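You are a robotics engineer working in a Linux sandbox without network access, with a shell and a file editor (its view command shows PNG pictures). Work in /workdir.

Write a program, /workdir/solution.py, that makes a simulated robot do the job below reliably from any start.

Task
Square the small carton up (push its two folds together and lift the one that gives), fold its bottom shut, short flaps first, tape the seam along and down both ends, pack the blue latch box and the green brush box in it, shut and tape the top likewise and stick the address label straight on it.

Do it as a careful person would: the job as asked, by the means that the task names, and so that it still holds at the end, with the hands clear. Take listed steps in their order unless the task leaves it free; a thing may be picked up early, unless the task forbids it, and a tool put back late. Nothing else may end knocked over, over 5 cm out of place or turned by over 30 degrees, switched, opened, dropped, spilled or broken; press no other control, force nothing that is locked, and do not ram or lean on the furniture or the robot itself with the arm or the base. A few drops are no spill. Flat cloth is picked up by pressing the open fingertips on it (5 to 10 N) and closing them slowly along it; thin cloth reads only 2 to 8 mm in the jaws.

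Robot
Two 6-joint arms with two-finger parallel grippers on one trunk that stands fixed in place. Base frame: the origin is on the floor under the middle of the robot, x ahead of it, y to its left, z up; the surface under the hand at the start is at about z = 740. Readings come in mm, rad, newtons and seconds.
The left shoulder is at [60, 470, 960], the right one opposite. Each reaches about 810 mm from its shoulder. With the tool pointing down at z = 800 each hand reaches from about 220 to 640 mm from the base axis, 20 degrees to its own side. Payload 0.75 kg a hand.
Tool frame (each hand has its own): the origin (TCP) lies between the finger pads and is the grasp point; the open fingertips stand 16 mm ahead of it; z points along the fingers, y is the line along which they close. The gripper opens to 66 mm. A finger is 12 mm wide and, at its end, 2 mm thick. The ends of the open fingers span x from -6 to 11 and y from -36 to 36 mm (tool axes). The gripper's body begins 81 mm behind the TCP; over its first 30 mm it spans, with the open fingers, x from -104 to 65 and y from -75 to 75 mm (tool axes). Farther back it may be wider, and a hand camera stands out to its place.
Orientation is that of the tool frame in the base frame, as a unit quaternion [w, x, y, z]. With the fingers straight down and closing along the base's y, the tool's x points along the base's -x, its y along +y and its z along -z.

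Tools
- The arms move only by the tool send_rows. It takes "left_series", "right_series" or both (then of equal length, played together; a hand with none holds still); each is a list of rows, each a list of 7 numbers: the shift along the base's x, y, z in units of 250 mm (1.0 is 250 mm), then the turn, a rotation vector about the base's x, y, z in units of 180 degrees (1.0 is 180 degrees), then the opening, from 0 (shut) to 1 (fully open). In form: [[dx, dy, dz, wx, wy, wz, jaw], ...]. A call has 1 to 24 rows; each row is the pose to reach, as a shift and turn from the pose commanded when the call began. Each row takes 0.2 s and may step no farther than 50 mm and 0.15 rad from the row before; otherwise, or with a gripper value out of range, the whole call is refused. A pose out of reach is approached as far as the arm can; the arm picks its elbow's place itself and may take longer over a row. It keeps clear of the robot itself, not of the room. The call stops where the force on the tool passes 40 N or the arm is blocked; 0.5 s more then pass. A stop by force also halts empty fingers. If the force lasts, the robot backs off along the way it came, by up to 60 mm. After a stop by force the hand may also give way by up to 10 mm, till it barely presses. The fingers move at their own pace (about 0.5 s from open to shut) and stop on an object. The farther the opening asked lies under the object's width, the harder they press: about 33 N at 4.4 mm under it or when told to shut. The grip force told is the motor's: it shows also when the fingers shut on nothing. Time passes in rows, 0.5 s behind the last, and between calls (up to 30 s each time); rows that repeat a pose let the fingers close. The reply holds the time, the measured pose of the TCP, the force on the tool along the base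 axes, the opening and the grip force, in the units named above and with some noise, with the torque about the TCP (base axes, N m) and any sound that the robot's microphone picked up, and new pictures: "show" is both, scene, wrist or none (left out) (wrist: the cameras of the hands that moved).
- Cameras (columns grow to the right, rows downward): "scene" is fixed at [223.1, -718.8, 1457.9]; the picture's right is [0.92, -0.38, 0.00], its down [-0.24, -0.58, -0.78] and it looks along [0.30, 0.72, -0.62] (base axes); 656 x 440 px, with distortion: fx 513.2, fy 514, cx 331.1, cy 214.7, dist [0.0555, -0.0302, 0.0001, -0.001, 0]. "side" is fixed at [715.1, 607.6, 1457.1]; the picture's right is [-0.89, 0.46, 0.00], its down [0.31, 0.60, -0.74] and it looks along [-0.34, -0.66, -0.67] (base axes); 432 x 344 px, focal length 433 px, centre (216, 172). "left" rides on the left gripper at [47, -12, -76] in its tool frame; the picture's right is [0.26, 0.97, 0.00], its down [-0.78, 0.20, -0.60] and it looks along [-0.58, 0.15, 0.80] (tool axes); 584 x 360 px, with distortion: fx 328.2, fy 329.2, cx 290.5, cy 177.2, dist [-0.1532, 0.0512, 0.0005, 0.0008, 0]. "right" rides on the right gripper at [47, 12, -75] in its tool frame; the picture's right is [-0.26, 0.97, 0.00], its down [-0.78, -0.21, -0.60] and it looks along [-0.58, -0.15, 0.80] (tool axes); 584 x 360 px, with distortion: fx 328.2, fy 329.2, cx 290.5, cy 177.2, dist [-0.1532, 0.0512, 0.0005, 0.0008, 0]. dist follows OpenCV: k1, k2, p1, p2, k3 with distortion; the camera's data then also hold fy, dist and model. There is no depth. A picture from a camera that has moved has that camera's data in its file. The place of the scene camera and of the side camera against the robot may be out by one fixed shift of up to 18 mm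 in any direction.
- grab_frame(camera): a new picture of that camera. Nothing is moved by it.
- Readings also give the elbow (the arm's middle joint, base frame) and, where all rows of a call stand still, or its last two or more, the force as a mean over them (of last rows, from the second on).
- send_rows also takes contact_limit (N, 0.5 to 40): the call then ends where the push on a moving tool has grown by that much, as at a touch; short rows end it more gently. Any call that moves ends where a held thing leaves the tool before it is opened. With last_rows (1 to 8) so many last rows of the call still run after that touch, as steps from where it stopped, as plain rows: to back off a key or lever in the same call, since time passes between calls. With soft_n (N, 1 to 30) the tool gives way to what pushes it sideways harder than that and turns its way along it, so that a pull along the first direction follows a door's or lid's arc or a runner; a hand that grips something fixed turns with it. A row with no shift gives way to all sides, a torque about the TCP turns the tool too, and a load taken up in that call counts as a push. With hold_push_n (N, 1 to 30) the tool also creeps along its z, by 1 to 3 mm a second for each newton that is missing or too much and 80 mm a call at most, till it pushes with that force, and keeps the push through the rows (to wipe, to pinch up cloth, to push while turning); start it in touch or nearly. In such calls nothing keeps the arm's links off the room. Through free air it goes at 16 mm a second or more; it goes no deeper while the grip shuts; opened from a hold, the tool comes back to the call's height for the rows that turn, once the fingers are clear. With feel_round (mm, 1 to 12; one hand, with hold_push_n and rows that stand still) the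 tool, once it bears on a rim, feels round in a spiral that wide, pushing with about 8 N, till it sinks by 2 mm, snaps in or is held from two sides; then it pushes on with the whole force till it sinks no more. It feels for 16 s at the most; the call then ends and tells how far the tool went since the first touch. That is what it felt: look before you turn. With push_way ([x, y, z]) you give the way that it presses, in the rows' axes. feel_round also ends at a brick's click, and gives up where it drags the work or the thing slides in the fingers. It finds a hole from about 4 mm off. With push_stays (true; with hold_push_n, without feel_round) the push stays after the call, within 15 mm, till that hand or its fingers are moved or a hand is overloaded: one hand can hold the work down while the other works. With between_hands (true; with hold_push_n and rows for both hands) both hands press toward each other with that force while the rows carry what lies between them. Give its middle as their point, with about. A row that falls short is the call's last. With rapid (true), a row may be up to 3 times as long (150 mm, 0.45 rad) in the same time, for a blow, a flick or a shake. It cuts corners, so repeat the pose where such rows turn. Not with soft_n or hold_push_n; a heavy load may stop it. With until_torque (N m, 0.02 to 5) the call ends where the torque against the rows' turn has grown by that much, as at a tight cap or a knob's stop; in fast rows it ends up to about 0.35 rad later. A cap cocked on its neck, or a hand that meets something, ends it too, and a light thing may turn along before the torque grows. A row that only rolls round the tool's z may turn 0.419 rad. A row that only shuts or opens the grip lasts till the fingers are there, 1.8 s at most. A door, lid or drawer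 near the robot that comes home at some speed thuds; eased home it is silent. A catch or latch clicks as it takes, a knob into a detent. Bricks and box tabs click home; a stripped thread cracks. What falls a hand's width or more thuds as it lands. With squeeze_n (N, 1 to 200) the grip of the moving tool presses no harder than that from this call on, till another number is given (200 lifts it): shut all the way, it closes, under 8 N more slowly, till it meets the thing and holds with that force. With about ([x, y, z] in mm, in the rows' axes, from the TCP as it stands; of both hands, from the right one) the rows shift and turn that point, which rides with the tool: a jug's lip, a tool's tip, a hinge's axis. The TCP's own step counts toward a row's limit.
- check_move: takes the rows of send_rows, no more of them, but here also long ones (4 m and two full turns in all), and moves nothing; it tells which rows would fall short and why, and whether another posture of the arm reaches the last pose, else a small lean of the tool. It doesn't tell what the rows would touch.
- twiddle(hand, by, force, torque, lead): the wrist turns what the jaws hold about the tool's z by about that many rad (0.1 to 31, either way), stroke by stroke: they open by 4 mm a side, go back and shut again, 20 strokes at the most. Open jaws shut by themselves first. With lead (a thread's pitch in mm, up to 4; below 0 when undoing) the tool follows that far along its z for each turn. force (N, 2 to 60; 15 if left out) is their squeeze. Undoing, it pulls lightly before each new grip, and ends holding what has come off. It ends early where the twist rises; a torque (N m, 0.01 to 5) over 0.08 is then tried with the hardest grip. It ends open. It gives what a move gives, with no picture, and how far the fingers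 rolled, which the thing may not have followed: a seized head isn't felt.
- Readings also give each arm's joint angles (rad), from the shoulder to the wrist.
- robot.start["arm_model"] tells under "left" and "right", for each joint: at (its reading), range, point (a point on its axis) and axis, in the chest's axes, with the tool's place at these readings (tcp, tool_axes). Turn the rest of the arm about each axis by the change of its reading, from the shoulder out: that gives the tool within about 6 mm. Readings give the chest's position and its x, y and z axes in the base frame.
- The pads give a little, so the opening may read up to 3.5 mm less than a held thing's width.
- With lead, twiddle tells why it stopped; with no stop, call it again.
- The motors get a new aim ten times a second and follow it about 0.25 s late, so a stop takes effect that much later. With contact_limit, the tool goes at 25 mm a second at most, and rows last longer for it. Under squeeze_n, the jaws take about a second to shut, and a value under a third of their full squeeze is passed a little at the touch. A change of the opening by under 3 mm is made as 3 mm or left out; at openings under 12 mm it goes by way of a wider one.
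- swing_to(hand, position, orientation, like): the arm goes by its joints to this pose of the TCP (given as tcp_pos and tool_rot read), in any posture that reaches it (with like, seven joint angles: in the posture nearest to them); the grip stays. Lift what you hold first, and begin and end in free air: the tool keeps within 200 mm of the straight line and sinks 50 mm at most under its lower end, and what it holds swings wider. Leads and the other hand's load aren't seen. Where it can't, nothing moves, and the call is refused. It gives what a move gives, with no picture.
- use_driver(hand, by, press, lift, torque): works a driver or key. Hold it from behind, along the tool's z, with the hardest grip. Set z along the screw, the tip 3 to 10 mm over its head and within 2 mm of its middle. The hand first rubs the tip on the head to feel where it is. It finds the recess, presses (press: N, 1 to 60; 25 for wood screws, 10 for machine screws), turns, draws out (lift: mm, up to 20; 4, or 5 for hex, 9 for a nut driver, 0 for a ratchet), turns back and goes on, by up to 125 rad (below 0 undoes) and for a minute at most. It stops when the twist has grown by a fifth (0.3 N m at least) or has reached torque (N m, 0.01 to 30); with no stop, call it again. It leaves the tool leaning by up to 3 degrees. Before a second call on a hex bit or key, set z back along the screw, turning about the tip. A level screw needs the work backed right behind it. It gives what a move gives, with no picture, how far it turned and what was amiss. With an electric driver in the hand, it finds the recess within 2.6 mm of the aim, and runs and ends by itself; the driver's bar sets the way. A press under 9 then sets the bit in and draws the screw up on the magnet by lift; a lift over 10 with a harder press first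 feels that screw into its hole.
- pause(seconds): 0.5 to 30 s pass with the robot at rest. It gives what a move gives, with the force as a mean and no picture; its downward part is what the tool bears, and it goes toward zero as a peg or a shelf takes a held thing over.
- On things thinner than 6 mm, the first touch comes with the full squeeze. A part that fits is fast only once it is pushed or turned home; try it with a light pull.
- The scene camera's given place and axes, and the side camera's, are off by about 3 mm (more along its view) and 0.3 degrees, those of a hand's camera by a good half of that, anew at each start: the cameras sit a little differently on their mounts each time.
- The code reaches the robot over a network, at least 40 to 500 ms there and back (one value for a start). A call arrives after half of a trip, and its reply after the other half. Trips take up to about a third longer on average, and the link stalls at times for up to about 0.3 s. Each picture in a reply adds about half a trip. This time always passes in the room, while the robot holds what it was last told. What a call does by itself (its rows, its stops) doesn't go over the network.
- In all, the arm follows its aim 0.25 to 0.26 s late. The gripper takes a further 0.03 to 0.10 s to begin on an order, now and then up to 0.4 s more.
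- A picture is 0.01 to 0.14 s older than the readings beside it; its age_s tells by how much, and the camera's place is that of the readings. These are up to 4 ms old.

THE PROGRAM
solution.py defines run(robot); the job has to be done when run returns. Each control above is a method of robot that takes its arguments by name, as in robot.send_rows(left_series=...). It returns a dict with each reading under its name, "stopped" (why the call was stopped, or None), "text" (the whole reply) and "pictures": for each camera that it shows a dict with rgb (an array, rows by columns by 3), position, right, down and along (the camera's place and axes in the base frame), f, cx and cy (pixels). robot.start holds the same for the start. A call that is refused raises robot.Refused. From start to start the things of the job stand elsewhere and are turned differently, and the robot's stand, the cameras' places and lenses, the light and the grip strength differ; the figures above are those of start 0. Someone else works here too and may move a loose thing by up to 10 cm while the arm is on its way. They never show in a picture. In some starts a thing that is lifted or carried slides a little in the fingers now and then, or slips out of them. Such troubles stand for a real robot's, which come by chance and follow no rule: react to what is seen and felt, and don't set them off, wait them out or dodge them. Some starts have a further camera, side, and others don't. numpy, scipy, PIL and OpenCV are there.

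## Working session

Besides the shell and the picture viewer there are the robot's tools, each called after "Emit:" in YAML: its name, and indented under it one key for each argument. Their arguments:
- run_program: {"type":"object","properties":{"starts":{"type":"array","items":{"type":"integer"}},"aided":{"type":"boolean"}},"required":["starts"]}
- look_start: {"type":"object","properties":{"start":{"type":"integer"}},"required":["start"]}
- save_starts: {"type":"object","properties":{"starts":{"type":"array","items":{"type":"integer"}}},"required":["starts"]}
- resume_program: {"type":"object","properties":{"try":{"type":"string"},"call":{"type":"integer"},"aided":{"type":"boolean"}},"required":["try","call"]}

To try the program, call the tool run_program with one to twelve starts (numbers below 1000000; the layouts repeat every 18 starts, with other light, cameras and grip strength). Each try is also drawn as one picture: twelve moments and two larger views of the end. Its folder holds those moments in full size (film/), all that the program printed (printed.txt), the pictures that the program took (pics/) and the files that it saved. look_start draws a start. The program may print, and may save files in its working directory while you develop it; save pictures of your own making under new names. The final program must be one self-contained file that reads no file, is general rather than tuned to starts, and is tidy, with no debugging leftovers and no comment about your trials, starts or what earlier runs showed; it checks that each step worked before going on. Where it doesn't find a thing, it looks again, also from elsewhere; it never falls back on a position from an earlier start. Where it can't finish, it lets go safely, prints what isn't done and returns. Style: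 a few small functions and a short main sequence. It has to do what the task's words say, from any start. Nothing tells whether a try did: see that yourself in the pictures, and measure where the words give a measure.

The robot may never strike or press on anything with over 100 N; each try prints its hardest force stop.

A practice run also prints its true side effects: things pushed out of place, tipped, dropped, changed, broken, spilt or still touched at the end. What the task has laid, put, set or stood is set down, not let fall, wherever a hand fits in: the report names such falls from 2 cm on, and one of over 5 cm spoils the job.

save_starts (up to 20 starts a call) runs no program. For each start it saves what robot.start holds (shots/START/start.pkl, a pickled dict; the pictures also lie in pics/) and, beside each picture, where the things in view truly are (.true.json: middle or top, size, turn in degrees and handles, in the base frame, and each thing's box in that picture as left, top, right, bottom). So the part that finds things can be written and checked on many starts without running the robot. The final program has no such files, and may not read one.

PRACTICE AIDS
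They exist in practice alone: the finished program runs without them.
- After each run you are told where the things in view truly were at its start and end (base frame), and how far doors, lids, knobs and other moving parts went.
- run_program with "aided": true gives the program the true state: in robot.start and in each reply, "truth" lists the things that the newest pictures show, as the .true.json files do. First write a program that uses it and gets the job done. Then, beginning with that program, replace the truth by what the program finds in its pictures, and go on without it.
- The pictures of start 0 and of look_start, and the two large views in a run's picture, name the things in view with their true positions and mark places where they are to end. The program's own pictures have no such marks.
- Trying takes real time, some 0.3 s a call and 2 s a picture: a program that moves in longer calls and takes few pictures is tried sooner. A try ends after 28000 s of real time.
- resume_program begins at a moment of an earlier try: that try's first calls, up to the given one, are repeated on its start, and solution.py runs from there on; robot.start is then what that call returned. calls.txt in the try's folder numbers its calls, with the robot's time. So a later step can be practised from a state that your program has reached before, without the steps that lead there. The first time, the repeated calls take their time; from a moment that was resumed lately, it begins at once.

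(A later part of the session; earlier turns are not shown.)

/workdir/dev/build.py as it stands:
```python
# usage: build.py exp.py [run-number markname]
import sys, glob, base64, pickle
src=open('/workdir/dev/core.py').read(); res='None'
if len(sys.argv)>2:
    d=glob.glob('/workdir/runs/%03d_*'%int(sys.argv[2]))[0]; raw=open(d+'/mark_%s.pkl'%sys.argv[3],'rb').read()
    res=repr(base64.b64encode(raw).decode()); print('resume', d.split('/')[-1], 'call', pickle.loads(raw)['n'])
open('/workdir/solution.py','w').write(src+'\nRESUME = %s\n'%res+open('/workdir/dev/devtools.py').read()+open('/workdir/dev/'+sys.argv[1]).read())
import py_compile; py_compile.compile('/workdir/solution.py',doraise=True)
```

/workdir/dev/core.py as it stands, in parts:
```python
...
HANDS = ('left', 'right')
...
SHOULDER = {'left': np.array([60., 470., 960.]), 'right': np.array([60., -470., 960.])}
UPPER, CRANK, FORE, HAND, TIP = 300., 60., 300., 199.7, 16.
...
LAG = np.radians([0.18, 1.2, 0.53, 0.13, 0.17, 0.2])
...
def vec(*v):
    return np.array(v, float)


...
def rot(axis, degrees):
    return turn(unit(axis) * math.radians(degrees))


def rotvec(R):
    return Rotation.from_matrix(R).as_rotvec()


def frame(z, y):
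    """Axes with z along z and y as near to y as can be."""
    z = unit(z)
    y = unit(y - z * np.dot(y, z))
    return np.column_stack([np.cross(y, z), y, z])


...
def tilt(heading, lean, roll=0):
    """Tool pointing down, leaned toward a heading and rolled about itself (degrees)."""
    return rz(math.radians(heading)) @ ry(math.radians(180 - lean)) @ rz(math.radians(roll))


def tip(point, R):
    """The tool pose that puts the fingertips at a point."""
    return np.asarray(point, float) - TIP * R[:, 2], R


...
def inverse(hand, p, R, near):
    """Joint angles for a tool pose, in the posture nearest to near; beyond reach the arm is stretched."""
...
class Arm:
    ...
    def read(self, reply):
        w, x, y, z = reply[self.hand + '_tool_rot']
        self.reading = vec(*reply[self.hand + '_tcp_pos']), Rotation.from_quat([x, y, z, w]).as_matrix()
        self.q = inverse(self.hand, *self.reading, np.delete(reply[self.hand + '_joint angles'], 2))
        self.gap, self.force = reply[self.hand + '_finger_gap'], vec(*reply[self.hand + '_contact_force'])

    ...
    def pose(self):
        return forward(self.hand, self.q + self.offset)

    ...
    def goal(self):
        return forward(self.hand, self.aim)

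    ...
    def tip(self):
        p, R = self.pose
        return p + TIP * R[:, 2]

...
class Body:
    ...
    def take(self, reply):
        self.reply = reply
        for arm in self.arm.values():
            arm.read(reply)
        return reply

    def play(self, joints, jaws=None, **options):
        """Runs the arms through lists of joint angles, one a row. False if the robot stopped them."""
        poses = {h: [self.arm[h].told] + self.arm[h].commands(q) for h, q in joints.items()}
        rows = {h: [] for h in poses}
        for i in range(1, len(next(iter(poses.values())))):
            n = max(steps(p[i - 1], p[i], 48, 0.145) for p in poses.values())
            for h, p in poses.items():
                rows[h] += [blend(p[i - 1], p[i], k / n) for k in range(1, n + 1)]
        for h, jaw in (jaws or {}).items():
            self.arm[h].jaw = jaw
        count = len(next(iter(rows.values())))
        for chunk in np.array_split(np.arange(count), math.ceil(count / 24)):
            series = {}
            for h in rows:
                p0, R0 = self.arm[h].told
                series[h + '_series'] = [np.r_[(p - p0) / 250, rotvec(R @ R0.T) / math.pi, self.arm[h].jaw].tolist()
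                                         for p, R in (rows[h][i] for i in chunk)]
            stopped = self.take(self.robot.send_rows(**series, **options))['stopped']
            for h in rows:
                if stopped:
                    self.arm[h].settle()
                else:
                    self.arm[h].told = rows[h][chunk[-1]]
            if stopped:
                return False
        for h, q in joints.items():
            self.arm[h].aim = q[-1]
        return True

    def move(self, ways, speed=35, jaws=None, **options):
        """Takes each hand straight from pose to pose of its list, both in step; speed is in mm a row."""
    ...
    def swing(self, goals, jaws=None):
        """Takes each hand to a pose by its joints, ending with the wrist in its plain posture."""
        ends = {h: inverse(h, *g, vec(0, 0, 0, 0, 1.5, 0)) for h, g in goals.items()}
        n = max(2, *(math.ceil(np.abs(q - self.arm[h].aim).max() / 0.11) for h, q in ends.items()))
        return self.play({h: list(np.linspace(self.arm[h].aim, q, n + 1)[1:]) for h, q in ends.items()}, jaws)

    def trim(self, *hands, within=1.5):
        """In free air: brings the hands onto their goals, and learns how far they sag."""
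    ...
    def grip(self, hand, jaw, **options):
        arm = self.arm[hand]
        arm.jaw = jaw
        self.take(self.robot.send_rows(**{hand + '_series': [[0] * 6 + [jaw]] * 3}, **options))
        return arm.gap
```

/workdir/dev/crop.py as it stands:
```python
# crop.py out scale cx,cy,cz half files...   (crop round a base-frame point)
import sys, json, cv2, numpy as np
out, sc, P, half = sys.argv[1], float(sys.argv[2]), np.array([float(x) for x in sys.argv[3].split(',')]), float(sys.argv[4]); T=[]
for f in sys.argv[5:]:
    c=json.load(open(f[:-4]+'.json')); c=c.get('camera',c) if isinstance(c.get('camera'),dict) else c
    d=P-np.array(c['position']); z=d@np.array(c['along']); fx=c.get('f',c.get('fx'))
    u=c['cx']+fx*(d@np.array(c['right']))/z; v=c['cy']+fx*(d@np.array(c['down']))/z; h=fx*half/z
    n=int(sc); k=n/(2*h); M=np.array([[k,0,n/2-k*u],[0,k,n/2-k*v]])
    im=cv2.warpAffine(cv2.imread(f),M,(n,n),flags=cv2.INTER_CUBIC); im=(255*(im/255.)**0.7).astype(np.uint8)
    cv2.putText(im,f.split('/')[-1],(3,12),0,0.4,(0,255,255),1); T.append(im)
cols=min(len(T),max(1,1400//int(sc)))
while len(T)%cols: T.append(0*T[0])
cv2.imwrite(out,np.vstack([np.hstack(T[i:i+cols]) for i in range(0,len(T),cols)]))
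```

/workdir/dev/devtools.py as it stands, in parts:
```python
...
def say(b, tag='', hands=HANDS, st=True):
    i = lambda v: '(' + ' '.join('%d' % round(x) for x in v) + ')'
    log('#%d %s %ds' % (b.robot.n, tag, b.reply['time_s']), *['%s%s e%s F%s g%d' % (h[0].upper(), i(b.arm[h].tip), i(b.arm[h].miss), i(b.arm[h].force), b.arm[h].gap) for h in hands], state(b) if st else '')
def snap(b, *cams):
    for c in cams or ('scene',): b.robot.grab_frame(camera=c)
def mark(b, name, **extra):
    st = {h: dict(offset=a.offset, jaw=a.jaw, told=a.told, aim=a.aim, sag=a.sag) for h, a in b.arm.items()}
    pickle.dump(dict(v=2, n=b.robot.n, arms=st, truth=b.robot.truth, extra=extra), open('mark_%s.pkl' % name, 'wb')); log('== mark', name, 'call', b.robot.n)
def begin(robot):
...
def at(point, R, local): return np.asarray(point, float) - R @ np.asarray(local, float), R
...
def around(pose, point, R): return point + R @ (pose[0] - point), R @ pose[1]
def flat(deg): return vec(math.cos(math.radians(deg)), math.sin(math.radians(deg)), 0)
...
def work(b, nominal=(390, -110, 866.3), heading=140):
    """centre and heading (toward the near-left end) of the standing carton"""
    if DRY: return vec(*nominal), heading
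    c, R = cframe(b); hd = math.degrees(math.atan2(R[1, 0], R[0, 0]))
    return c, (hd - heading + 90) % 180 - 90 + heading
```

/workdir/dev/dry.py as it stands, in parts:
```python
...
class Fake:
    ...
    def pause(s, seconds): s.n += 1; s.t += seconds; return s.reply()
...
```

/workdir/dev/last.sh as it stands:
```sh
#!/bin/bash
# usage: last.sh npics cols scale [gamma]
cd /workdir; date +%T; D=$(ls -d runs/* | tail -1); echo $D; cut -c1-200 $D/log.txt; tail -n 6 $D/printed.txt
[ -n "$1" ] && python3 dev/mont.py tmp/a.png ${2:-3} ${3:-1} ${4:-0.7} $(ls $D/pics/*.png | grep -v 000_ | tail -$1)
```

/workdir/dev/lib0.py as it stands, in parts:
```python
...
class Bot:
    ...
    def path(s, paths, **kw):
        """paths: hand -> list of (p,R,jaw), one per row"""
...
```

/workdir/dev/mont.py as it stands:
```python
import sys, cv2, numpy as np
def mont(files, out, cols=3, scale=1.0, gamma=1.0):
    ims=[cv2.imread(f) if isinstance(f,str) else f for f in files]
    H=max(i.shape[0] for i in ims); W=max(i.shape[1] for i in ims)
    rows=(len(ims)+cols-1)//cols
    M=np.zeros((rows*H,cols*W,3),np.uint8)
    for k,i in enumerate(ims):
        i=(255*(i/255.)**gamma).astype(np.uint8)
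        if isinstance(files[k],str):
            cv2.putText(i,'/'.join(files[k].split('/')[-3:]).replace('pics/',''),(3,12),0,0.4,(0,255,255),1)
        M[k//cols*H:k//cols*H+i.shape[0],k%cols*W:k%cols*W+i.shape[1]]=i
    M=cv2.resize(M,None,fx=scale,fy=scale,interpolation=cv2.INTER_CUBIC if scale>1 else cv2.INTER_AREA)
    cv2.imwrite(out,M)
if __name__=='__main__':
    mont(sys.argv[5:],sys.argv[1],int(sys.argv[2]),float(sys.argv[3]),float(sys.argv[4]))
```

Emit:
resume_program:
  try: "023_start13"
  call: 99
  aided: true

```text
start 13: the program ran to its end; ended at 240 s after 15 calls; force stops 0; side effects: none; picture: runs/024_start13/film.png
truly, at the start (base frame, mm): small carton middle [445.0, -55.0, 742.0], turned -90.0 degrees; blue latch box middle [562.0, 100.0, 760.0], turned -76.0 degrees; small carton inside top [400.0, -55.0, 818.0], turned -90.0 degrees; green brush box middle [321.0, 248.0, 756.0], turned -106.0 degrees; address label middle [550.0, 220.0, 815.0], turned -90.0 degrees; label feeder middle [576.0, 220.0, 777.0], turned -90.0 degrees; small carton back bottom flap middle [356.0, -205.0, 751.0], turned to 0.0 degrees (shut 90.0, open 0.0); small carton front bottom flap middle [356.0, -55.0, 742.0], turned to 0.0 degrees (shut 90.0, open 0.0); small carton left bottom flap middle [360.0, -20.0, 748.0], turned to 0.0 degrees (shut 90.0, open 0.0); small carton left wall middle [445.0, -20.0, 748.0], turned to 2.0 degrees (shut 90.0, open 0.0); small carton back wall middle [445.0, -205.0, 751.0], turned to 178.0 degrees (shut 90.0, open 0.0); small carton left top flap middle [530.0, -20.0, 748.0], turned to 0.0 degrees (shut 90.0, open 0.0); small carton back top flap middle [534.0, -205.0, 751.0], turned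 to 0.0 degrees (shut 90.0, open 0.0); small carton front top flap middle [534.0, -55.0, 742.0], turned to 0.0 degrees (shut 90.0, open 0.0)
truly, at the end (base frame, mm): small carton middle [448.0, -55.0, 866.0], turned 144.0 degrees; blue latch box middle [563.0, 113.0, 760.0], turned -89.0 degrees; small carton inside top [403.0, -117.0, 911.0], turned 144.0 degrees; green brush box middle [321.0, 248.0, 756.0], turned -106.0 degrees; address label middle [550.0, 220.0, 815.0], turned -90.0 degrees; small carton right bottom flap middle [339.0, -72.0, 920.0], turned to 79.6 degrees (shut 90.0, open 0.0); small carton left bottom flap middle [461.0, -159.0, 923.0], turned to 74.5 degrees (shut 90.0, open 0.0); small carton back bottom flap middle [351.0, -176.0, 955.0], turned to -1.1 degrees (shut 90.0, open 0.0); small carton front bottom flap middle [448.0, -55.0, 955.0], turned to -0.5 degrees (shut 90.0, open 0.0); small carton right wall middle [310.0, -49.0, 866.0], turned to 87.5 degrees (shut 90.0, open 0.0); small carton left wall middle [490.0, -182.0, 866.0], turned to 87.5 degrees (shut 90.0, open 0.0); small carton back wall middle [352.0, -175.0, 866.0], turned to 92.5 degrees (shut 90.0, open 0.0); small carton right top flap middle [310.0, -49.0, 782.0], turned to -0.0 degrees (shut 90.0, open 0.0); small carton left top flap middle [489.0, -181.0, 782.0], turned to 0.8 degrees (shut 90.0, open 0.0); small carton back top flap middle [352.0, -175.0, 778.0], turned to -0.6 degrees (shut 90.0, open 0.0); small carton front top flap middle [447.0, -56.0, 778.0], turned to 1.6 degrees (shut 90.0, open 0.0)
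truly, parts that move: small carton back bottom flap turns from 90 (shut) to 0 (open) degrees: 0 at the start, -3.1 to 0 on the way, -1.1 at the end; small carton front bottom flap turns from 90 (shut) to 0 (open) degrees: 0 at the start, -1.5 to 0.1 on the way, -0.5 at the end; small carton left bottom flap turns from 90 (shut) to 0 (open) degrees: 0 at the start, 0 to 133 on the way, 74.5 at the end; small carton left wall turns from 90 (shut) to 0 (open) degrees: 2 at the start, 2 to 87.7 on the way, 87.5 at the end; small carton back wall turns from 90 (shut) to 0 (open) degrees: 178 at the start, 92.3 to 178 on the way, 92.5 at the end; small carton left top flap turns from 90 (shut) to 0 (open) degrees: 0 at the start, 0 to 0.8 on the way, 0.8 at the end; small carton back top flap turns from 90 (shut) to 0 (open) degrees: 0 at the start, -0.9 to 0.2 on the way, -0.6 at the end; small carton front top flap turns from 90 (shut) to 0 (open) degrees: 0 at the start, 0 to 2.3 on the way, 1.6 at the end
```

```bash
cd /workdir && dev/last.sh; python3 dev/crop.py tmp/a.png 340 400,-117,930 220 $(ls runs/024_start13/pics/*.png | tail -4)
```

```text
20:34:29
runs/024_start13
#102 above 214s L(336 -66 967) e(1 2 -1) F(-2 3 -2) g0 R(465 -167 964) e(-1 1 -4) F(-3 -1 -2) g0 w87 b[56 60 0 -1] t[1 0 1 0] c(400 -117 866) h-37 e1z0.00 e2z0.00 e3z-1.00
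#103 trimmed 215s L(335 -68 968) e(0 0 0) F(-1 0 0) g0 R(465 -167 967) e(0 1 -1) F(10 4 3) g0 w87 b[56 60 0 -1] t[1 0 1 0] c(400 -117 866) h-37 e1z0.00 e2z0.00 e3z-1.00
#104 short3 218s L(336 -70 915) e(2 -2 9) F(1 2 3) g0 R(465 -166 912) e(-2 2 7) F(-5 -1 2) g0 w87 b[89 102 0 -1] t[1 0 1 0] c(400 -117 866) h-37 e1z0.00 e2z0.00 e3z-1.00
#105 short4 220s L(335 -67 905) e(5 -2 14) F(4 -5 5) g0 R(468 -166 898) e(-2 4 7) F(-6 -1 2) g0 w87 b[116 125 0 -1] t[1 0 1 0] c(401 -116 866) h-37 e1z0.00 e2z0.00 e3z-1.00
#106 released 222s L(336 -67 942) e(1 1 -1) F(-1 2 -2) g0 R(467 -167 942) e(1 0 -1) F(10 5 1) g0 w88 b[62 67 0 -1] t[1 0 1 0] c(401 -117 866) h-37 e1z0.00 e2z0.00 e3z-1.00
#107 short5 226s L(337 -66 893) e(10 -4 16) F(7 -6 6) g0 R(469 -166 888) e(-4 7 11) F(-8 -1 4) g0 w87 b[133 140 0 -1] t[1 0 2 -1] c(401 -116 866) h-37 e1z0.00 e2z0.00 e3z-1.00
#110 released 230s L(336 -67 942) e(1 1 -1) F(-2 4 -3) g0 R(466 -167 944) e(1 1 1) F(6 3 2) g0 w88 b[74 80 0 -1] t[1 0 2 -1] c(400 -115 866) h-37 e1z0.00 e2z0.00 e3z-1.00
#114 up 238s L(313 -51 1014) e(0 0 1) F(-1 3 -2) g0 R(486 -186 1021) e(-1 -1 8) F(-2 -2 0) g0 w88 b[74 80 0 -1] t[1 0 2 -1] c(400 -115 866) h-37 e1z0.00 e2z0.00 e3z-1.00
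== mark shorts call 114
```

```bash
cd /workdir
cat > dev/e9.py <<'E'
def run(robot):
    b = begin(robot); snap(b, 'scene'); b.take(b.robot.pause(seconds=0.5))
    c, hd = work(b, (400, -117, 866.3), 143); n = flat(hd + 90)   # toward near-right
    H = c - 76.75 * n + 50.7 * Z; ax = np.cross(Z, n); hinge = H + 1.75 * n
    R0 = frame(-Z, -n); P = lambda a, up=0: around((H + (50 + up) * Z, R0), hinge, rot(ax, a))
    b.move({'left': (b.left.goal[0] + vec(-20, 90, 30), b.left.goal[1])})
    b.swing({'right': P(0, 90)}, jaws={'right': 0.6}); b.trim('right')
    b.move({'right': P(0)}, 15); b.trim('right'); b.grip('right', 0); say(b, 'grip', ['right']); a0 = 0
    for a in (10, 17, 25, 33):
        b.move({'right': [P(x) for x in np.linspace(a0, a, 4)[1:]]}, 8); say(b, 'at%d' % a, ['right']); a0 = a
    b.take(b.robot.pause(seconds=4)); say(b, 'wait', ['right']); snap(b, 'scene', 'side')
    b.grip('right', 1); say(b, 'open', ['right'])
    b.move({'right': P(25, 70)}); say(b, 'end', ['right']); snap(b, 'scene'); mark(b, 'long1')
E
python3 dev/build.py e9.py 24 shorts && python3 dev/dry.py
```

```text
resume 024_start13 call 114
#118 {'right reach>595': 10}
#119 {'right reach>595': 9}
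#120 {'right reach>595': 8}
dry ok: 23 s, calls 130
```

```bash
cd /workdir && sed -i 's/n = flat(hd + 90)   # toward near-right/n = -flat(hd + 90)/; s/R0 = frame(-Z, -n)/R0 = frame(-Z, n)/; s/P(25, 70)/P(15, 70)/' dev/e9.py && python3 dev/build.py e9.py 24 shorts && python3 dev/dry.py
```

```text
resume 024_start13 call 114
#118 {'right reach>595': 7}
dry ok: 24 s, calls 130
```

Emit:
resume_program:
  try: "024_start13"
  call: 114
  aided: true

```text
start 13: the program ran to its end; ended at 272 s after 17 calls; force stops 0; side effects: none; picture: runs/025_start13/film.png
truly, at the start (base frame, mm): small carton middle [445.0, -55.0, 742.0], turned -90.0 degrees; blue latch box middle [562.0, 100.0, 760.0], turned -76.0 degrees; small carton inside top [400.0, -55.0, 818.0], turned -90.0 degrees; green brush box middle [321.0, 248.0, 756.0], turned -106.0 degrees; address label middle [550.0, 220.0, 815.0], turned -90.0 degrees; label feeder middle [576.0, 220.0, 777.0], turned -90.0 degrees; small carton back bottom flap middle [356.0, -205.0, 751.0], turned to 0.0 degrees (shut 90.0, open 0.0); small carton front bottom flap middle [356.0, -55.0, 742.0], turned to 0.0 degrees (shut 90.0, open 0.0); small carton left bottom flap middle [360.0, -20.0, 748.0], turned to 0.0 degrees (shut 90.0, open 0.0); small carton left wall middle [445.0, -20.0, 748.0], turned to 2.0 degrees (shut 90.0, open 0.0); small carton back wall middle [445.0, -205.0, 751.0], turned to 178.0 degrees (shut 90.0, open 0.0); small carton left top flap middle [530.0, -20.0, 748.0], turned to 0.0 degrees (shut 90.0, open 0.0); small carton back top flap middle [534.0, -205.0, 751.0], turned to 0.0 degrees (shut 90.0, open 0.0); small carton front top flap middle [534.0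, -55.0, 742.0], turned to 0.0 degrees (shut 90.0, open 0.0)
truly, at the end (base frame, mm): small carton middle [458.0, -46.0, 866.0], turned 142.0 degrees; blue latch box middle [563.0, 113.0, 760.0], turned -89.0 degrees; small carton inside top [411.0, -107.0, 911.0], turned 142.0 degrees; green brush box middle [321.0, 248.0, 756.0], turned -106.0 degrees; address label middle [550.0, 220.0, 815.0], turned -90.0 degrees; small carton back bottom flap middle [363.0, -164.0, 955.0], turned to 3.5 degrees (shut 90.0, open 0.0); small carton right bottom flap middle [350.0, -61.0, 920.0], turned to 79.6 degrees (shut 90.0, open 0.0); small carton left bottom flap middle [470.0, -151.0, 923.0], turned to 74.5 degrees (shut 90.0, open 0.0); small carton front bottom flap middle [458.0, -46.0, 955.0], turned to -0.5 degrees (shut 90.0, open 0.0); small carton back wall middle [361.0, -166.0, 866.0], turned to 91.6 degrees (shut 90.0, open 0.0); small carton right wall middle [321.0, -38.0, 866.0], turned to 88.4 degrees (shut 90.0, open 0.0); small carton left wall middle [498.0, -174.0, 866.0], turned to 88.4 degrees (shut 90.0, open 0.0); small carton back top flap middle [361.0, -166.0, 778.0], turned to -0.3 degrees (shut 90.0, open 0.0); small carton right top flap middle [321.0, -38.0, 782.0], turned to -0.0 degrees (shut 90.0, open 0.0); small carton left top flap middle [498.0, -174.0, 782.0], turned to 0.8 degrees (shut 90.0, open 0.0); small carton front top flap middle [457.0, -47.0, 778.0], turned to 1.4 degrees (shut 90.0, open 0.0)
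truly, parts that move: small carton back bottom flap turns from 90 (shut) to 0 (open) degrees: 0 at the start, -1.1 to 16.5 on the way, 3.5 at the end; small carton front bottom flap turns from 90 (shut) to 0 (open) degrees: 0 at the start, -0.5 to 0 on the way, -0.5 at the end; small carton left bottom flap turns from 90 (shut) to 0 (open) degrees: 0 at the start, 0 to 133 on the way, 74.5 at the end; small carton left wall turns from 90 (shut) to 0 (open) degrees: 2 at the start, 2 to 89.3 on the way, 88.4 at the end; small carton back wall turns from 90 (shut) to 0 (open) degrees: 178 at the start, 90.7 to 178 on the way, 91.6 at the end; small carton left top flap turns from 90 (shut) to 0 (open) degrees: 0 at the start, 0 to 0.8 on the way, 0.8 at the end; small carton back top flap turns from 90 (shut) to 0 (open) degrees: 0 at the start, -0.9 to 0 on the way, -0.3 at the end; small carton front top flap turns from 90 (shut) to 0 (open) degrees: 0 at the start, 0 to 2.5 on the way, 1.4 at the end
```

```bash
cd /workdir && dev/last.sh; python3 dev/crop.py tmp/a.png 450 400,-117,930 220 $(ls runs/025_start13/pics/*.png | tail -3)
```

```text
20:38:28
runs/025_start13
#121 grip 252s R(353 -176 951) e(0 0 0) F(-1 -2 0) g2 w88 b[74 80 0 0] t[1 0 1 -1] c(400 -115 866) h-37 e1z0.00 e2z0.00 e3z-1.00
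#122 at10 254s R(358 -172 953) e(1 0 2) F(-2 -3 -1) g2 w89 b[74 80 0 8] t[1 0 1 -1] c(401 -115 867) h-38 e1z0.00 e2z0.02 e3z-1.00
#123 at17 256s R(362 -169 954) e(2 -1 4) F(0 -2 2) g2 w89 b[74 80 0 12] t[1 0 2 -1] c(402 -115 868) h-38 e1z0.00 e2z0.03 e3z-1.00
#124 at25 258s R(365 -164 957) e(2 0 8) F(1 -1 6) g3 w89 b[75 80 0 13] t[1 0 2 -1] c(404 -112 870) h-38 e1z0.00 e2z0.06 e3z-1.00
#125 at33 260s R(368 -160 960) e(3 1 14) F(-5 -8 5) g6 w89 b[75 81 0 14] t[1 0 2 -1] c(407 -108 872) h-38 e1z0.00 e2z0.09 e3z-1.00
#126 wait 265s R(368 -160 960) e(3 1 14) F(2 1 8) g5 w89 b[77 82 0 16] t[1 0 1 -1] c(405 -110 872) h-38 e1z0.00 e2z0.09 e3z-1.00
#129 open 269s R(369 -159 960) e(3 2 14) F(1 2 1) g65 w88 b[74 80 0 4] t[1 0 1 0] c(409 -106 866) h-37 e1z0.00 e2z0.00 e3z-1.00
#130 end 270s R(370 -154 1017) e(0 1 -1) F(-1 -1 -1) g65 w88 b[74 80 0 4] t[1 0 1 0] c(409 -106 866) h-37 e1z0.00 e2z0.00 e3z-1.00
== mark long1 call 131
```

```bash
cd /workdir
cat > dev/e10.py <<'E'
def run(robot):
    b = begin(robot); Rg = b.right.goal[1]; ax = np.cross(Z, Rg[:, 2]); P = vec(400, -170, 985)
    b.move({'right': [(b.right.goal[0] + 50 * Z, Rg), (P, rot(ax, 45) @ Rg), (P, rot(ax, 90) @ Rg)]}, 25)
    Rd = frame(-Z, X * np.sign((rot(ax, 90) @ Rg)[0, 1])); goal = vec(385 + 77, -120, 0)
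    b.move({'right': (goal + 945 * Z, Rd)}, 20); b.trim('right')
    b.move({'right': (goal + 917 * Z, Rd)}, 6); b.grip('right', 0.6); b.move({'right': [(goal + 975 * Z, Rd), (goal + vec(-20, -50, 1025), Rd)]}, 20); say(b, 'out'); snap(b, 'scene')
    c, hd = work(b, (385, -120, 866.3), 90); d = flat(hd); n = flat(hd - 90)
    mark(b, 'stood')
    H = c - 111.75 * d + 46.7 * Z; R0 = frame(-Z, d); ax = np.cross(Z, d)
    P = lambda a, up=0: around((H + (60 + up) * Z, R0), H + 1.75 * d, rot(ax, a))
    b.move({'right': P(0, 60), 'left': (vec(350, 220, 1020), tilt(-70, 30))}, jaws={'right': 0.7}); b.move({'right': P(0)}, 15); b.grip('right', 0)
    b.move({'right': [P(x) for x in (15, 30, 44)]}, 12); say(b, 'bent', ['right']); b.grip('right', 1); b.move({'right': [P(25), P(20, 60)]}); say(b, 'pre', ['right']); snap(b, 'scene')
    c, hd = work(b, (385, -120, 866.3), 90); d = flat(hd); n = flat(hd - 90); sg = {'left': 1, 'right': -1}
    Rs = {h: tilt(hd + 90 + 90 * sg[h], 55) for h in HANDS}; hinge = c + 75 * n + 50.7 * Z; ax = np.cross(n, Z)
    def way(pts): return {h: [around(at(c + sg[h] * (110 - s) * d + 76.75 * n + (46.7 + z) * Z, Rs[h], (11, 0, 16)), hinge, rot(ax, a)) for s, z, a in pts] for h in HANDS}
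    b.swing({h: w[0] for h, w in way([(-35, 90, 0)]).items()}, jaws={'left': .6, 'right': .6}); b.move(way([(-25, 55, 0)])); b.trim('left', 'right'); say(b, 'ready'); mark(b, 'ready')
    b.move(way([(15, 52, 0), (38, 30, 0)]), 12); say(b, 'short1')
    b.move(way([(45, 8, 0)]), 8, jaws={'left': .25, 'right': .25}); say(b, 'short2')
    b.move(way([(45, 0, 0)]), 8); say(b, 'short3'); snap(b, 'scene', 'side')
    b.move(way([(45, 0, 0)]), 8, jaws={'left': 0, 'right': 0}); say(b, 'pinch'); mark(b, 'pinched')
    for a in (15, 30, 45, 55):
        b.move(way([(45, 0, a - 5), (45, 0, a)]), 10); say(b, 'roll%d' % a)
    snap(b, 'scene', 'side'); mark(b, 'rolled')
E
python3 dev/build.py e10.py 19 pinch && python3 dev/dry.py
```

```text
resume 019_start13 call 40
#65 {'right q6': 12, 'left q6': 6}
#66 {'left q6': 43, 'right q6': 33}
dry ok: 53 s, calls 68
```

```bash
cd /workdir && cat > tmp/t.py <<'E'
import sys; sys.path.insert(0,'dev'); from core import *
np.set_printoptions(precision=0,suppress=True,linewidth=200)
def at(point, R, local): return np.asarray(point, float) - R @ np.asarray(local, float), R
def around(pose, point, R): return point + R @ (pose[0] - point), R @ pose[1]
c=vec(385,-120,866.3); d=Y
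for side in (1,-1):
  n=side*X; hinge=c+75*n+50.7*Z; ax=np.cross(n,Z)
  for roll in (0,180):
    for h,g in (('left',1),('right',-1)):
      R=tilt(180+90*g,55,roll); q=vec(0,0,0,0,1.5,0); out=[]
      for a in (-30,0,30,55,85):
        P=around(at(c+g*65*d+76.75*n+46.7*Z,R,(11,0,16)),hinge,rot(ax,a)); q=inverse(h,*P,q)
        out.append('%s r%d'%(np.degrees(q[3:]),np.linalg.norm(P[0]-HAND*P[1][:,2]-SHOULDER[h])))
      print('far' if side>0 else 'near',roll,h,*out)
E
python3 tmp/t.py
```

```text
far 0 left [ 61.  71. -52.] r589 [ 58.  46. -81.] r542 [  79.   21. -126.] r494 [ 151.   20. -216.] r462 [ 176.   44. -263.] r447
far 0 right [ 61.  80. -83.] r484 [  66.   59. -113.] r426 [  90.   43. -158.] r362 [ 123.   45. -208.] r318 [ 145.   68. -253.] r296
far 180 left [ 63.  68. 121.] r573 [62. 45. 94.] r531 [84. 23. 47.] r489 [147.  22. -33.] r462 [172.  44. -81.] r449
far 180 right [61. 79. 93.] r470 [67. 59. 63.] r419 [91. 45. 19.] r364 [121.  47. -28.] r327 [141.  68. -71.] r308
near 0 left [-38. -11.  -1.] r405 [-105.  -29.   85.] r441 [-106.  -52.  109.] r477 [-100.  -68.  124.] r502 [-88. -82. 141.] r519
near 0 right [-67. -36.   6.] r227 [-102.  -49.   57.] r286 [-112.  -69.   85.] r340 [-112.  -84.  102.] r373 [-106.  -98.  120.] r396
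near 180 left [144.  15.  -5.] r396 [82. 29. 76.] r427 [ 77.  51. 103.] r460 [ 82.  67. 119.] r482 [ 93.  81. 137.] r497
near 180 right [113.  40.   1.] r224 [80. 50. 51.] r276 [69. 68. 80.] r324 [68. 83. 98.] r355 [ 72.  98. 117.] r375
```

```bash
cd /workdir && python3 - <<'E'
s=open('dev/e10.py').read()
s=s.replace("n = flat(hd - 90); sg","n = flat(hd + 90); sg").replace("sg[h], 55)","sg[h], 55, 180)").replace("(11, 0, 16)","(-6, 0, 16)")
open('dev/e10.py','w').write(s)
E
python3 dev/build.py e10.py 19 pinch && python3 dev/dry.py
```

```text
resume 019_start13 call 40
dry ok: 53 s, calls 68
```

Emit:
resume_program:
  try: "019_start13"
  call: 40
  aided: true

```text
start 13: the program ran to its end; ended at 149 s after 32 calls; force stops 0; side effects: spares carton front bottom is still touched; spares carton left bottom is still touched; spares carton right bottom is still touched; picture: runs/026_start13/film.png
truly, at the start (base frame, mm): small carton middle [445.0, -55.0, 742.0], turned -90.0 degrees; blue latch box middle [562.0, 100.0, 760.0], turned -76.0 degrees; small carton inside top [400.0, -55.0, 818.0], turned -90.0 degrees; green brush box middle [321.0, 248.0, 756.0], turned -106.0 degrees; address label middle [550.0, 220.0, 815.0], turned -90.0 degrees; label feeder middle [576.0, 220.0, 777.0], turned -90.0 degrees; small carton back bottom flap middle [356.0, -205.0, 751.0], turned to 0.0 degrees (shut 90.0, open 0.0); small carton front bottom flap middle [356.0, -55.0, 742.0], turned to 0.0 degrees (shut 90.0, open 0.0); small carton left bottom flap middle [360.0, -20.0, 748.0], turned to 0.0 degrees (shut 90.0, open 0.0); small carton left wall middle [445.0, -20.0, 748.0], turned to 2.0 degrees (shut 90.0, open 0.0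); small carton back wall middle [445.0, -205.0, 751.0], turned to 178.0 degrees (shut 90.0, open 0.0); small carton left top flap middle [530.0, -20.0, 748.0], turned to 0.0 degrees (shut 90.0, open 0.0); small carton back top flap middle [534.0, -205.0, 751.0], turned to 0.0 degrees (shut 90.0, open 0.0); small carton front top flap middle [534.0, -55.0, 742.0], turned to 0.0 degrees (shut 90.0, open 0.0)
truly, at the end (base frame, mm): small carton middle [311.0, -105.0, 883.0], turned -91.0 degrees; blue latch box middle [563.0, 113.0, 760.0], turned -89.0 degrees; small carton inside top [392.0, -106.0, 920.0], turned -91.0 degrees; green brush box middle [321.0, 248.0, 756.0], turned -106.0 degrees; address label middle [550.0, 220.0, 815.0], turned -90.0 degrees; small carton front bottom flap middle [344.0, -106.0, 960.0], turned to 40.6 degrees (shut 90.0, open 0.0); small carton left bottom flap middle [395.0, -29.0, 928.0], turned to 83.1 degrees (shut 90.0, open 0.0); small carton right bottom flap middle [389.0, -177.0, 916.0], turned to 98.2 degrees (shut 90.0, open 0.0); small carton left wall middle [389.0, 10.0, 878.0], turned to 92.4 degrees (shut 90.0, open 0.0); small carton right wall middle [386.0, -214.0, 874.0], turned to 92.4 degrees (shut 90.0, open 0.0); small carton back bottom flap middle [474.0, -101.0, 956.0], turned to -1.3 degrees (shut 90.0, open 0.0); small carton front top flap middle [301.0, -103.0, 795.0], turned to -0.9 degrees (shut 90.0, open 0.0); small carton left top flap middle [380.0, 11.0, 793.0], turned to 0.8 degrees (shut 90.0, open 0.0); small carton right top flap middle [378.0, -212.0, 789.0], turned to -0.0 degrees (shut 90.0, open 0.0); small carton back wall middle [464.0, -99.0, 868.0], turned to 87.6 degrees (shut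 90.0, open 0.0); small carton back top flap middle [458.0, -98.0, 780.0], turned to -5.3 degrees (shut 90.0, open 0.0)
truly, parts that move: small carton back bottom flap turns from 90 (shut) to 0 (open) degrees: 0 at the start, -5.3 to 0.1 on the way, -1.3 at the end; small carton front bottom flap turns from 90 (shut) to 0 (open) degrees: 0 at the start, -1.6 to 40.6 on the way, 40.6 at the end; small carton left bottom flap turns from 90 (shut) to 0 (open) degrees: 0 at the start, 0 to 83.1 on the way, 83.1 at the end; small carton left wall turns from 90 (shut) to 0 (open) degrees: 2 at the start, 2 to 92.7 on the way, 92.4 at the end; small carton back wall turns from 90 (shut) to 0 (open) degrees: 178 at the start, 87.3 to 178 on the way, 87.6 at the end; small carton left top flap turns from 90 (shut) to 0 (open) degrees: 0 at the start, 0 to 0.8 on the way, 0.8 at the end; small carton back top flap turns from 90 (shut) to 0 (open) degrees: 0 at the start, -11.8 to 1.5 on the way, -5.3 at the end; small carton front top flap turns from 90 (shut) to 0 (open) degrees: 0 at the start, -0.9 to 1.1 on the way, -0.9 at the end
```

```bash
cd /workdir && dev/last.sh; python3 dev/crop.py tmp/a.png 400 385,-120,930 260 $(ls runs/026_start13/pics/*.png | tail -5)
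```

```text
20:45:37
runs/026_start13
#48 out 101s L(386 250 956) e(6 0 6) F(1 0 -1) g0 R(441 -169 1009) e(0 1 0) F(1 1 -1) g39 w85 b[0 0 0 0] t[? 0 1 0] c(387 -112 866) h87 e1z-0.00 e2z0.00 e3z-1.00
== mark stood call 49
#53 bent 113s R(384 -192 948) e(0 1 3) F(-1 0 1) g2 w87 b[0 41 0 0] t[1 0 1 0] c(386 -110 868) h90 e1z-0.02 e2z-0.00 e3z-1.00
#55 pre 117s R(384 -188 1011) e(-1 0 0) F(-4 -5 -5) g65 w87 b[0 18 0 0] t[1 0 1 0] c(386 -91 866) h90 e1z0.00 e2z0.00 e3z-1.00
#60 ready 128s L(309 40 972) e(0 1 -1) F(0 0 0) g39 R(310 -223 973) e(0 0 0) F(0 -1 -2) g39 w87 b[0 18 0 0] t[1 0 1 0] c(386 -91 866) h90 e1z0.00 e2z0.00 e3z-1.00
== mark ready call 60
#61 short1 131s L(316 -21 952) e(6 2 4) F(2 3 2) g39 R(313 -163 948) e(3 -3 0) F(1 -6 1) g39 w84 b[39 58 -2 -5] t[1 0 0 1] c(383 -104 866) h92 e1z0.00 e2z0.00 e3z-1.00
#62 short2 133s L(312 -31 934) e(3 -1 7) F(0 1 4) g15 R(311 -154 927) e(1 -1 2) F(0 -2 0) g17 w88 b[64 80 2 -1] t[1 0 1 1] c(381 -109 866) h88 e1z0.00 e2z0.00 e3z-1.00
#63 short3 134s L(312 -31 926) e(2 -1 8) F(-1 0 4) g16 R(311 -153 921) e(1 0 3) F(1 -1 2) g16 w88 b[74 86 2 -1] t[1 0 1 1] c(382 -108 866) h88 e1z-0.00 e2z0.00 e3z-1.00
#66 pinch 137s L(311 -31 927) e(2 -1 8) F(0 0 2) g2 R(312 -153 922) e(2 0 4) F(2 0 0) g2 w87 b[74 80 -1 -2] t[1 0 0 1] c(388 -109 866) h89 e1z0.00 e2z0.00 e3z-1.00
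== mark pinched call 66
#67 roll15 140s L(314 -31 926) e(4 -1 8) F(2 1 6) g2 R(313 -153 921) e(2 0 3) F(1 -3 0) g2 w91 b[73 84 11 -1] t[1 0 -1 2] c(388 -105 866) h90 e1z0.00 e2z0.00 e3z-1.00
#68 roll30 142s L(318 -32 932) e(8 -1 13) F(5 -3 5) g4 R(317 -154 926) e(6 -1 7) F(-2 -4 9) g4 w92 b[74 85 16 -1] t[1 0 -1 0] c(391 -104 869) h90 e1z0.00 e2z-0.04 e3z-1.00
#69 roll45 144s L(326 -32 942) e(15 -2 22) F(6 -4 9) g8 R(323 -155 935) e(11 -2 17) F(-1 -6 14) g11 w92 b[76 86 20 -1] t[1 0 -1 -2] c(395 -104 873) h90 e1z-0.00 e2z-0.10 e3z-1.00
#70 roll55 147s L(328 -33 951) e(17 -2 31) F(6 -4 14) g8 R(326 -155 943) e(13 -2 25) F(-4 -7 23) g5 w93 b[78 89 28 -1] t[1 0 -1 -11] c(391 -103 878) h90 e1z0.00 e2z-0.17 e3z-0.99
== mark rolled call 72
```

View /workdir/tmp/a.png

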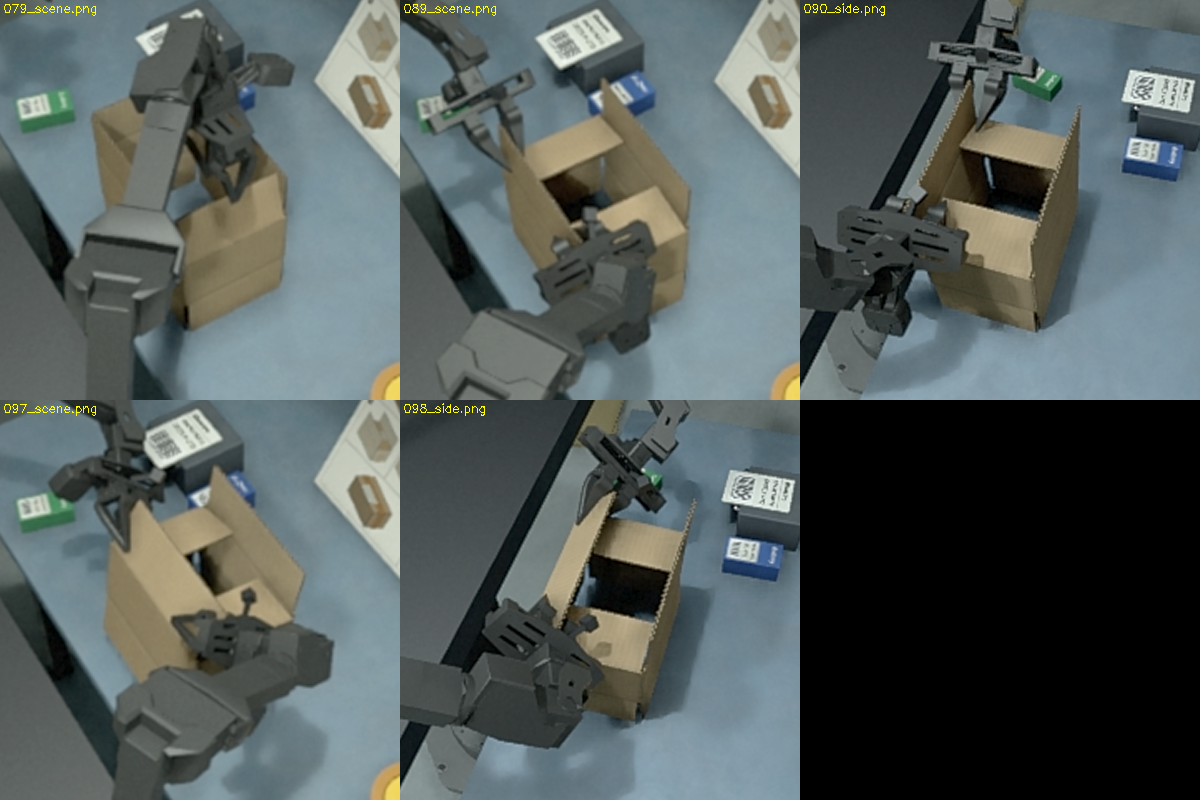

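```bash
cd /workdir && python3 - <<'E'
s=open('dev/core.py').read()
old=s[s.index("        for h, jaw in (jaws or {}).items():"):s.index("            stopped = self.take")]
new='''        count = len(next(iter(rows.values())))
        opening = {h: np.linspace(self.arm[h].jaw, (jaws or {}).get(h, self.arm[h].jaw), count - 1)[1:] for h in rows}
        for chunk in np.array_split(np.arange(count), math.ceil(count / 24)):
            series = {h + '_series': [] for h in rows}
            for h in rows:
                p0, R0 = self.arm[h].told
                for i in chunk:
                    p, R = rows[h][i]
                    self.arm[h].jaw = opening[h][min(i, count - 3)]
                    series[h + '_series'].append(np.r_[(p - p0) / 250, rotvec(R @ R0.T) / math.pi, self.arm[h].jaw].tolist())
'''
s=s.replace(old,new); open('dev/core.py','w').write(s)
E
cat > dev/e11.py <<'E'
def run(robot):
    b = begin(robot); snap(b, 'scene'); b.take(b.robot.pause(seconds=0.5))
    c, hd = work(b, (386, -91, 866.3), 90); d = flat(hd); n = flat(hd + 90); sg = {'left': 1, 'right': -1}
    Rs = {h: tilt(hd + 90 + 90 * sg[h], 55, 180) for h in HANDS}; ax = np.cross(n, Z)
    def P(h, s, a, z, th, gap, finger=1):
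        side = finger * np.sign(-Rs[h][:, 1] @ n)
        return at(c + sg[h] * (110 - s) * d + (75 - a) * n + (46.7 + z) * Z, rot(ax, th) @ Rs[h], (0, side * gap / 2, 16))
    def go(pts, tag, speed=10):
        b.move({h: [P(h, *p) for p in pts] for h in HANDS}, speed, jaws={h: pts[-1][4] / 66 for h in HANDS}); say(b, tag)
    go([(-25, 45, 48, 10, 66)], 'ready')
    c = c - 6 * d
    go([(10, 45, 47, 10, 66), (32, 45, 33, 10, 66)], 'short1', 12)
    go([(43, 45, 10, 12, 66), (43, 45, -12, 20, 66)], 'short2'); snap(b, 'scene', 'side')
    go([(43, 55, -10, 38, 66)], 'roll')
    go([(43, 57, -10, 40, 44)], 'close', 3); snap(b, 'scene', 'side')
    go([(43, 38, 14, 10, 66, -1)], 'open', 8)
    go([(43, 42, 0, 0, 66, -1)], 'down', 8); snap(b, 'scene', 'side')
    go([(20, 35, 40, 0, 66, -1), (-20, 35, 80, 0, 66, -1)], 'away', 15); mark(b, 'long1')
    c, hd = work(b, (386, -91, 866.3), 90); d = flat(hd); n = flat(hd + 90)
    Rs = {h: tilt(hd + 90 + 90 * sg[h], 35) for h in HANDS}
    def Q(h, r, psi):
        a = math.radians(psi); return tip(c + sg[h] * (75 - r * math.sin(a)) * n + (50.7 + r * math.cos(a)) * Z, Rs[h])
    b.swing({'left': Q('left', 120, 20), 'right': Q('right', 110, -15)}, jaws={'left': 0, 'right': 0})
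    b.move({'left': Q('left', 55, 35), 'right': Q('right', 58, -22)}); say(b, 'ready2')
    b.move({'left': [Q('left', 52, a) for a in (50, 65, 80, 95)], 'right': [Q('right', 55, a) for a in (-10, 0, 10, 25)]}, 10); say(b, 'long2a')
    b.move({'left': [Q('left', 52, 95)] * 4, 'right': [Q('right', 52, a) for a in (42, 60, 78, 95)]}, 10); say(b, 'long2b'); snap(b, 'scene', 'side')
    b.move({h: [Q(h, 52, 60), Q(h, 110, 20)] for h in HANDS}, 15); say(b, 'rel'); mark(b, 'longs')
E
python3 dev/build.py e11.py 26 ready && python3 dev/dry.py
```

```text
resume 026_start13 call 60
#80 {'hands<35': 29}
#81 {'hands<35': 30}
#84 {'hands<35': 27}
dry ok: 38 s, calls 84
```

```bash
cd /workdir && sed -i 's/return tip(c + sg\[h\] \* (75 - r/return tip(c + sg[h] * 35 * d + sg[h] * (75 - r/' dev/e11.py && python3 dev/build.py e11.py 26 ready && python3 dev/dry.py
```

```text
resume 026_start13 call 60
#81 {'hands<35': 24}
#84 {'hands<35': 21}
dry ok: 37 s, calls 84
```

Emit:
resume_program:
  try: "026_start13"
  call: 60
  aided: true

```text
start 13: the program ran to its end; ended at 175 s after 24 calls; force stops 0; side effects: none; picture: runs/027_start13/film.png
truly, at the start (base frame, mm): small carton middle [445.0, -55.0, 742.0], turned -90.0 degrees; blue latch box middle [562.0, 100.0, 760.0], turned -76.0 degrees; small carton inside top [400.0, -55.0, 818.0], turned -90.0 degrees; green brush box middle [321.0, 248.0, 756.0], turned -106.0 degrees; address label middle [550.0, 220.0, 815.0], turned -90.0 degrees; label feeder middle [576.0, 220.0, 777.0], turned -90.0 degrees; small carton back bottom flap middle [356.0, -205.0, 751.0], turned to 0.0 degrees (shut 90.0, open 0.0); small carton front bottom flap middle [356.0, -55.0, 742.0], turned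 to 0.0 degrees (shut 90.0, open 0.0); small carton left bottom flap middle [360.0, -20.0, 748.0], turned to 0.0 degrees (shut 90.0, open 0.0); small carton left wall middle [445.0, -20.0, 748.0], turned to 2.0 degrees (shut 90.0, open 0.0); small carton back wall middle [445.0, -205.0, 751.0], turned to 178.0 degrees (shut 90.0, open 0.0); small carton left top flap middle [530.0, -20.0, 748.0], turned to 0.0 degrees (shut 90.0, open 0.0); small carton back top flap middle [534.0, -205.0, 751.0], turned to 0.0 degrees (shut 90.0, open 0.0); small carton front top flap middle [534.0, -55.0, 742.0], turned to 0.0 degrees (shut 90.0, open 0.0)
truly, at the end (base frame, mm): small carton middle [296.0, -69.0, 866.0], turned -106.0 degrees; blue latch box middle [563.0, 113.0, 760.0], turned -89.0 degrees; small carton inside top [369.0, -90.0, 911.0], turned -106.0 degrees; green brush box middle [321.0, 248.0, 756.0], turned -106.0 degrees; address label middle [550.0, 220.0, 815.0], turned -90.0 degrees; small carton back bottom flap middle [443.0, -110.0, 955.0], turned to 1.5 degrees (shut 90.0, open 0.0); small carton front bottom flap middle [298.0, -70.0, 955.0], turned to 3.8 degrees (shut 90.0, open 0.0); small carton left bottom flap middle [393.0, -11.0, 936.0], turned to 52.5 degrees (shut 90.0, open 0.0); small carton right bottom flap middle [347.0, -167.0, 935.0], turned to 54.9 degrees (shut 90.0, open 0.0); small carton back wall middle [444.0, -110.0, 866.0], turned to 89.6 degrees (shut 90.0, open 0.0); small carton left wall middle [401.0, 18.0, 866.0], turned to 90.4 degrees (shut 90.0, open 0.0); small carton right wall middle [339.0, -197.0, 866.0], turned to 90.4 degrees (shut 90.0, open 0.0); small carton back top flap middle [444.0, -110.0, 778.0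], turned to -0.9 degrees (shut 90.0, open 0.0); small carton left top flap middle [401.0, 17.0, 782.0], turned to 0.8 degrees (shut 90.0, open 0.0); small carton front top flap middle [296.0, -69.0, 778.0], turned to 1.4 degrees (shut 90.0, open 0.0); small carton right top flap middle [338.0, -197.0, 782.0], turned to -0.0 degrees (shut 90.0, open 0.0)
truly, parts that move: small carton back bottom flap turns from 90 (shut) to 0 (open) degrees: 0 at the start, -8.6 to 6.2 on the way, 1.5 at the end; small carton front bottom flap turns from 90 (shut) to 0 (open) degrees: 0 at the start, -4.3 to 19.5 on the way, 3.8 at the end; small carton left bottom flap turns from 90 (shut) to 0 (open) degrees: 0 at the start, 0 to 96 on the way, 52.5 at the end; small carton left wall turns from 90 (shut) to 0 (open) degrees: 2 at the start, 2 to 91 on the way, 90.4 at the end; small carton back wall turns from 90 (shut) to 0 (open) degrees: 178 at the start, 89 to 178 on the way, 89.6 at the end; small carton left top flap turns from 90 (shut) to 0 (open) degrees: 0 at the start, 0 to 0.8 on the way, 0.8 at the end; small carton back top flap turns from 90 (shut) to 0 (open) degrees: 0 at the start, -1.8 to 11.4 on the way, -0.9 at the end; small carton front top flap turns from 90 (shut) to 0 (open) degrees: 0 at the start, -7.7 to 10.2 on the way, 1.4 at the end
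```

```bash
cd /workdir && dev/last.sh; python3 dev/crop.py tmp/a.png 340 385,-110,930 230 $(ls runs/027_start13/pics/*.png | tail -8)
```

```text
20:50:52
runs/027_start13
#63 ready 132s L(325 45 966) e(1 1 -1) F(-1 0 -2) g66 R(325 -226 966) e(0 0 -1) F(-2 1 -2) g65 w87 b[0 18 0 0] t[1 0 1 0] c(386 -91 866) h90 e1z0.00 e2z0.00 e3z-1.00
#64 short1 135s L(331 -15 953) e(7 5 1) F(-1 7 1) g65 R(330 -180 954) e(5 -5 2) F(2 -10 3) g65 w79 b[33 47 -4 -9] t[1 0 0 1] c(379 -106 866) h94 e1z0.00 e2z0.00 e3z-1.00
#65 short2 137s L(334 -29 923) e(8 1 10) F(3 2 4) g65 R(329 -165 920) e(3 0 8) F(-5 -3 5) g65 w87 b[96 97 -2 -1] t[1 0 1 -1] c(379 -100 866) h96 e1z-0.00 e2z0.00 e3z-1.00
#68 roll 140s L(349 -29 938) e(9 2 14) F(3 4 8) g65 R(344 -164 935) e(3 0 11) F(-2 -4 10) g65 w87 b[88 88 11 -1] t[1 0 -7 8] c(389 -97 866) h96 e1z0.00 e2z-0.00 e3z-1.00
#69 close 143s L(361 -29 932) e(9 2 15) F(6 1 9) g43 R(354 -162 930) e(2 2 12) F(-3 -3 10) g42 w88 b[88 87 20 -1] t[1 0 -8 11] c(400 -96 865) h98 e1z0.00 e2z-0.01 e3z-1.00
#72 open 147s L(382 -31 923) e(0 0 2) F(-2 1 0) g66 R(384 -164 924) e(2 1 3) F(3 0 1) g65 w87 b[87 85 6 -1] t[1 0 -1 2] c(419 -98 866) h101 e1z0.00 e2z0.00 e3z-1.00
#73 down 149s L(388 -31 918) e(1 -1 5) F(2 -1 0) g66 R(387 -163 919) e(0 1 6) F(-2 -2 2) g66 w88 b[87 85 6 -1] t[1 0 -1 3] c(419 -97 866) h101 e1z0.00 e2z0.00 e3z-1.00
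#76 away 153s L(380 33 994) e(1 0 1) F(1 -1 0) g66 R(380 -227 994) e(0 1 1) F(2 1 0) g65 w90 b[63 58 5 -1] t[1 0 0 2] c(419 -98 866) h100 e1z0.00 e2z0.00 e3z-1.00
== mark long1 call 76
#79 ready2 164s L(369 -72 958) e(-1 1 -4) F(-2 2 -2) g0 R(521 -114 968) e(-1 0 -3) F(-2 -2 -2) g0 w90 b[62 56 5 -1] t[1 0 0 2] c(419 -98 866) h101 e1z0.00 e2z0.00 e3z-1.00
#80 long2a 167s L(386 -74 930) e(-4 -6 17) F(-6 2 9) g0 R(483 -127 972) e(5 -4 5) F(-1 -2 -1) g0 w91 b[76 55 3 6] t[1 0 1 1] c(403 -96 866) h89 e1z0.00 e2z0.00 e3z-1.00
#81 long2b 170s L(382 -77 929) e(-8 -8 16) F(0 -7 10) g0 R(457 -131 926) e(7 -4 14) F(4 -3 11) g0 w91 b[75 55 3 6] t[1 0 10 -2] c(372 -96 865) h79 e1z-0.00 e2z0.01 e3z-1.00
#84 rel 174s L(376 -72 1021) e(-1 -1 0) F(5 -7 4) g0 R(463 -126 1022) e(0 0 2) F(1 1 1) g0 w90 b[52 55 4 2] t[1 0 1 -1] c(369 -89 866) h73 e1z0.00 e2z0.00 e3z-1.00
== mark longs call 84
```

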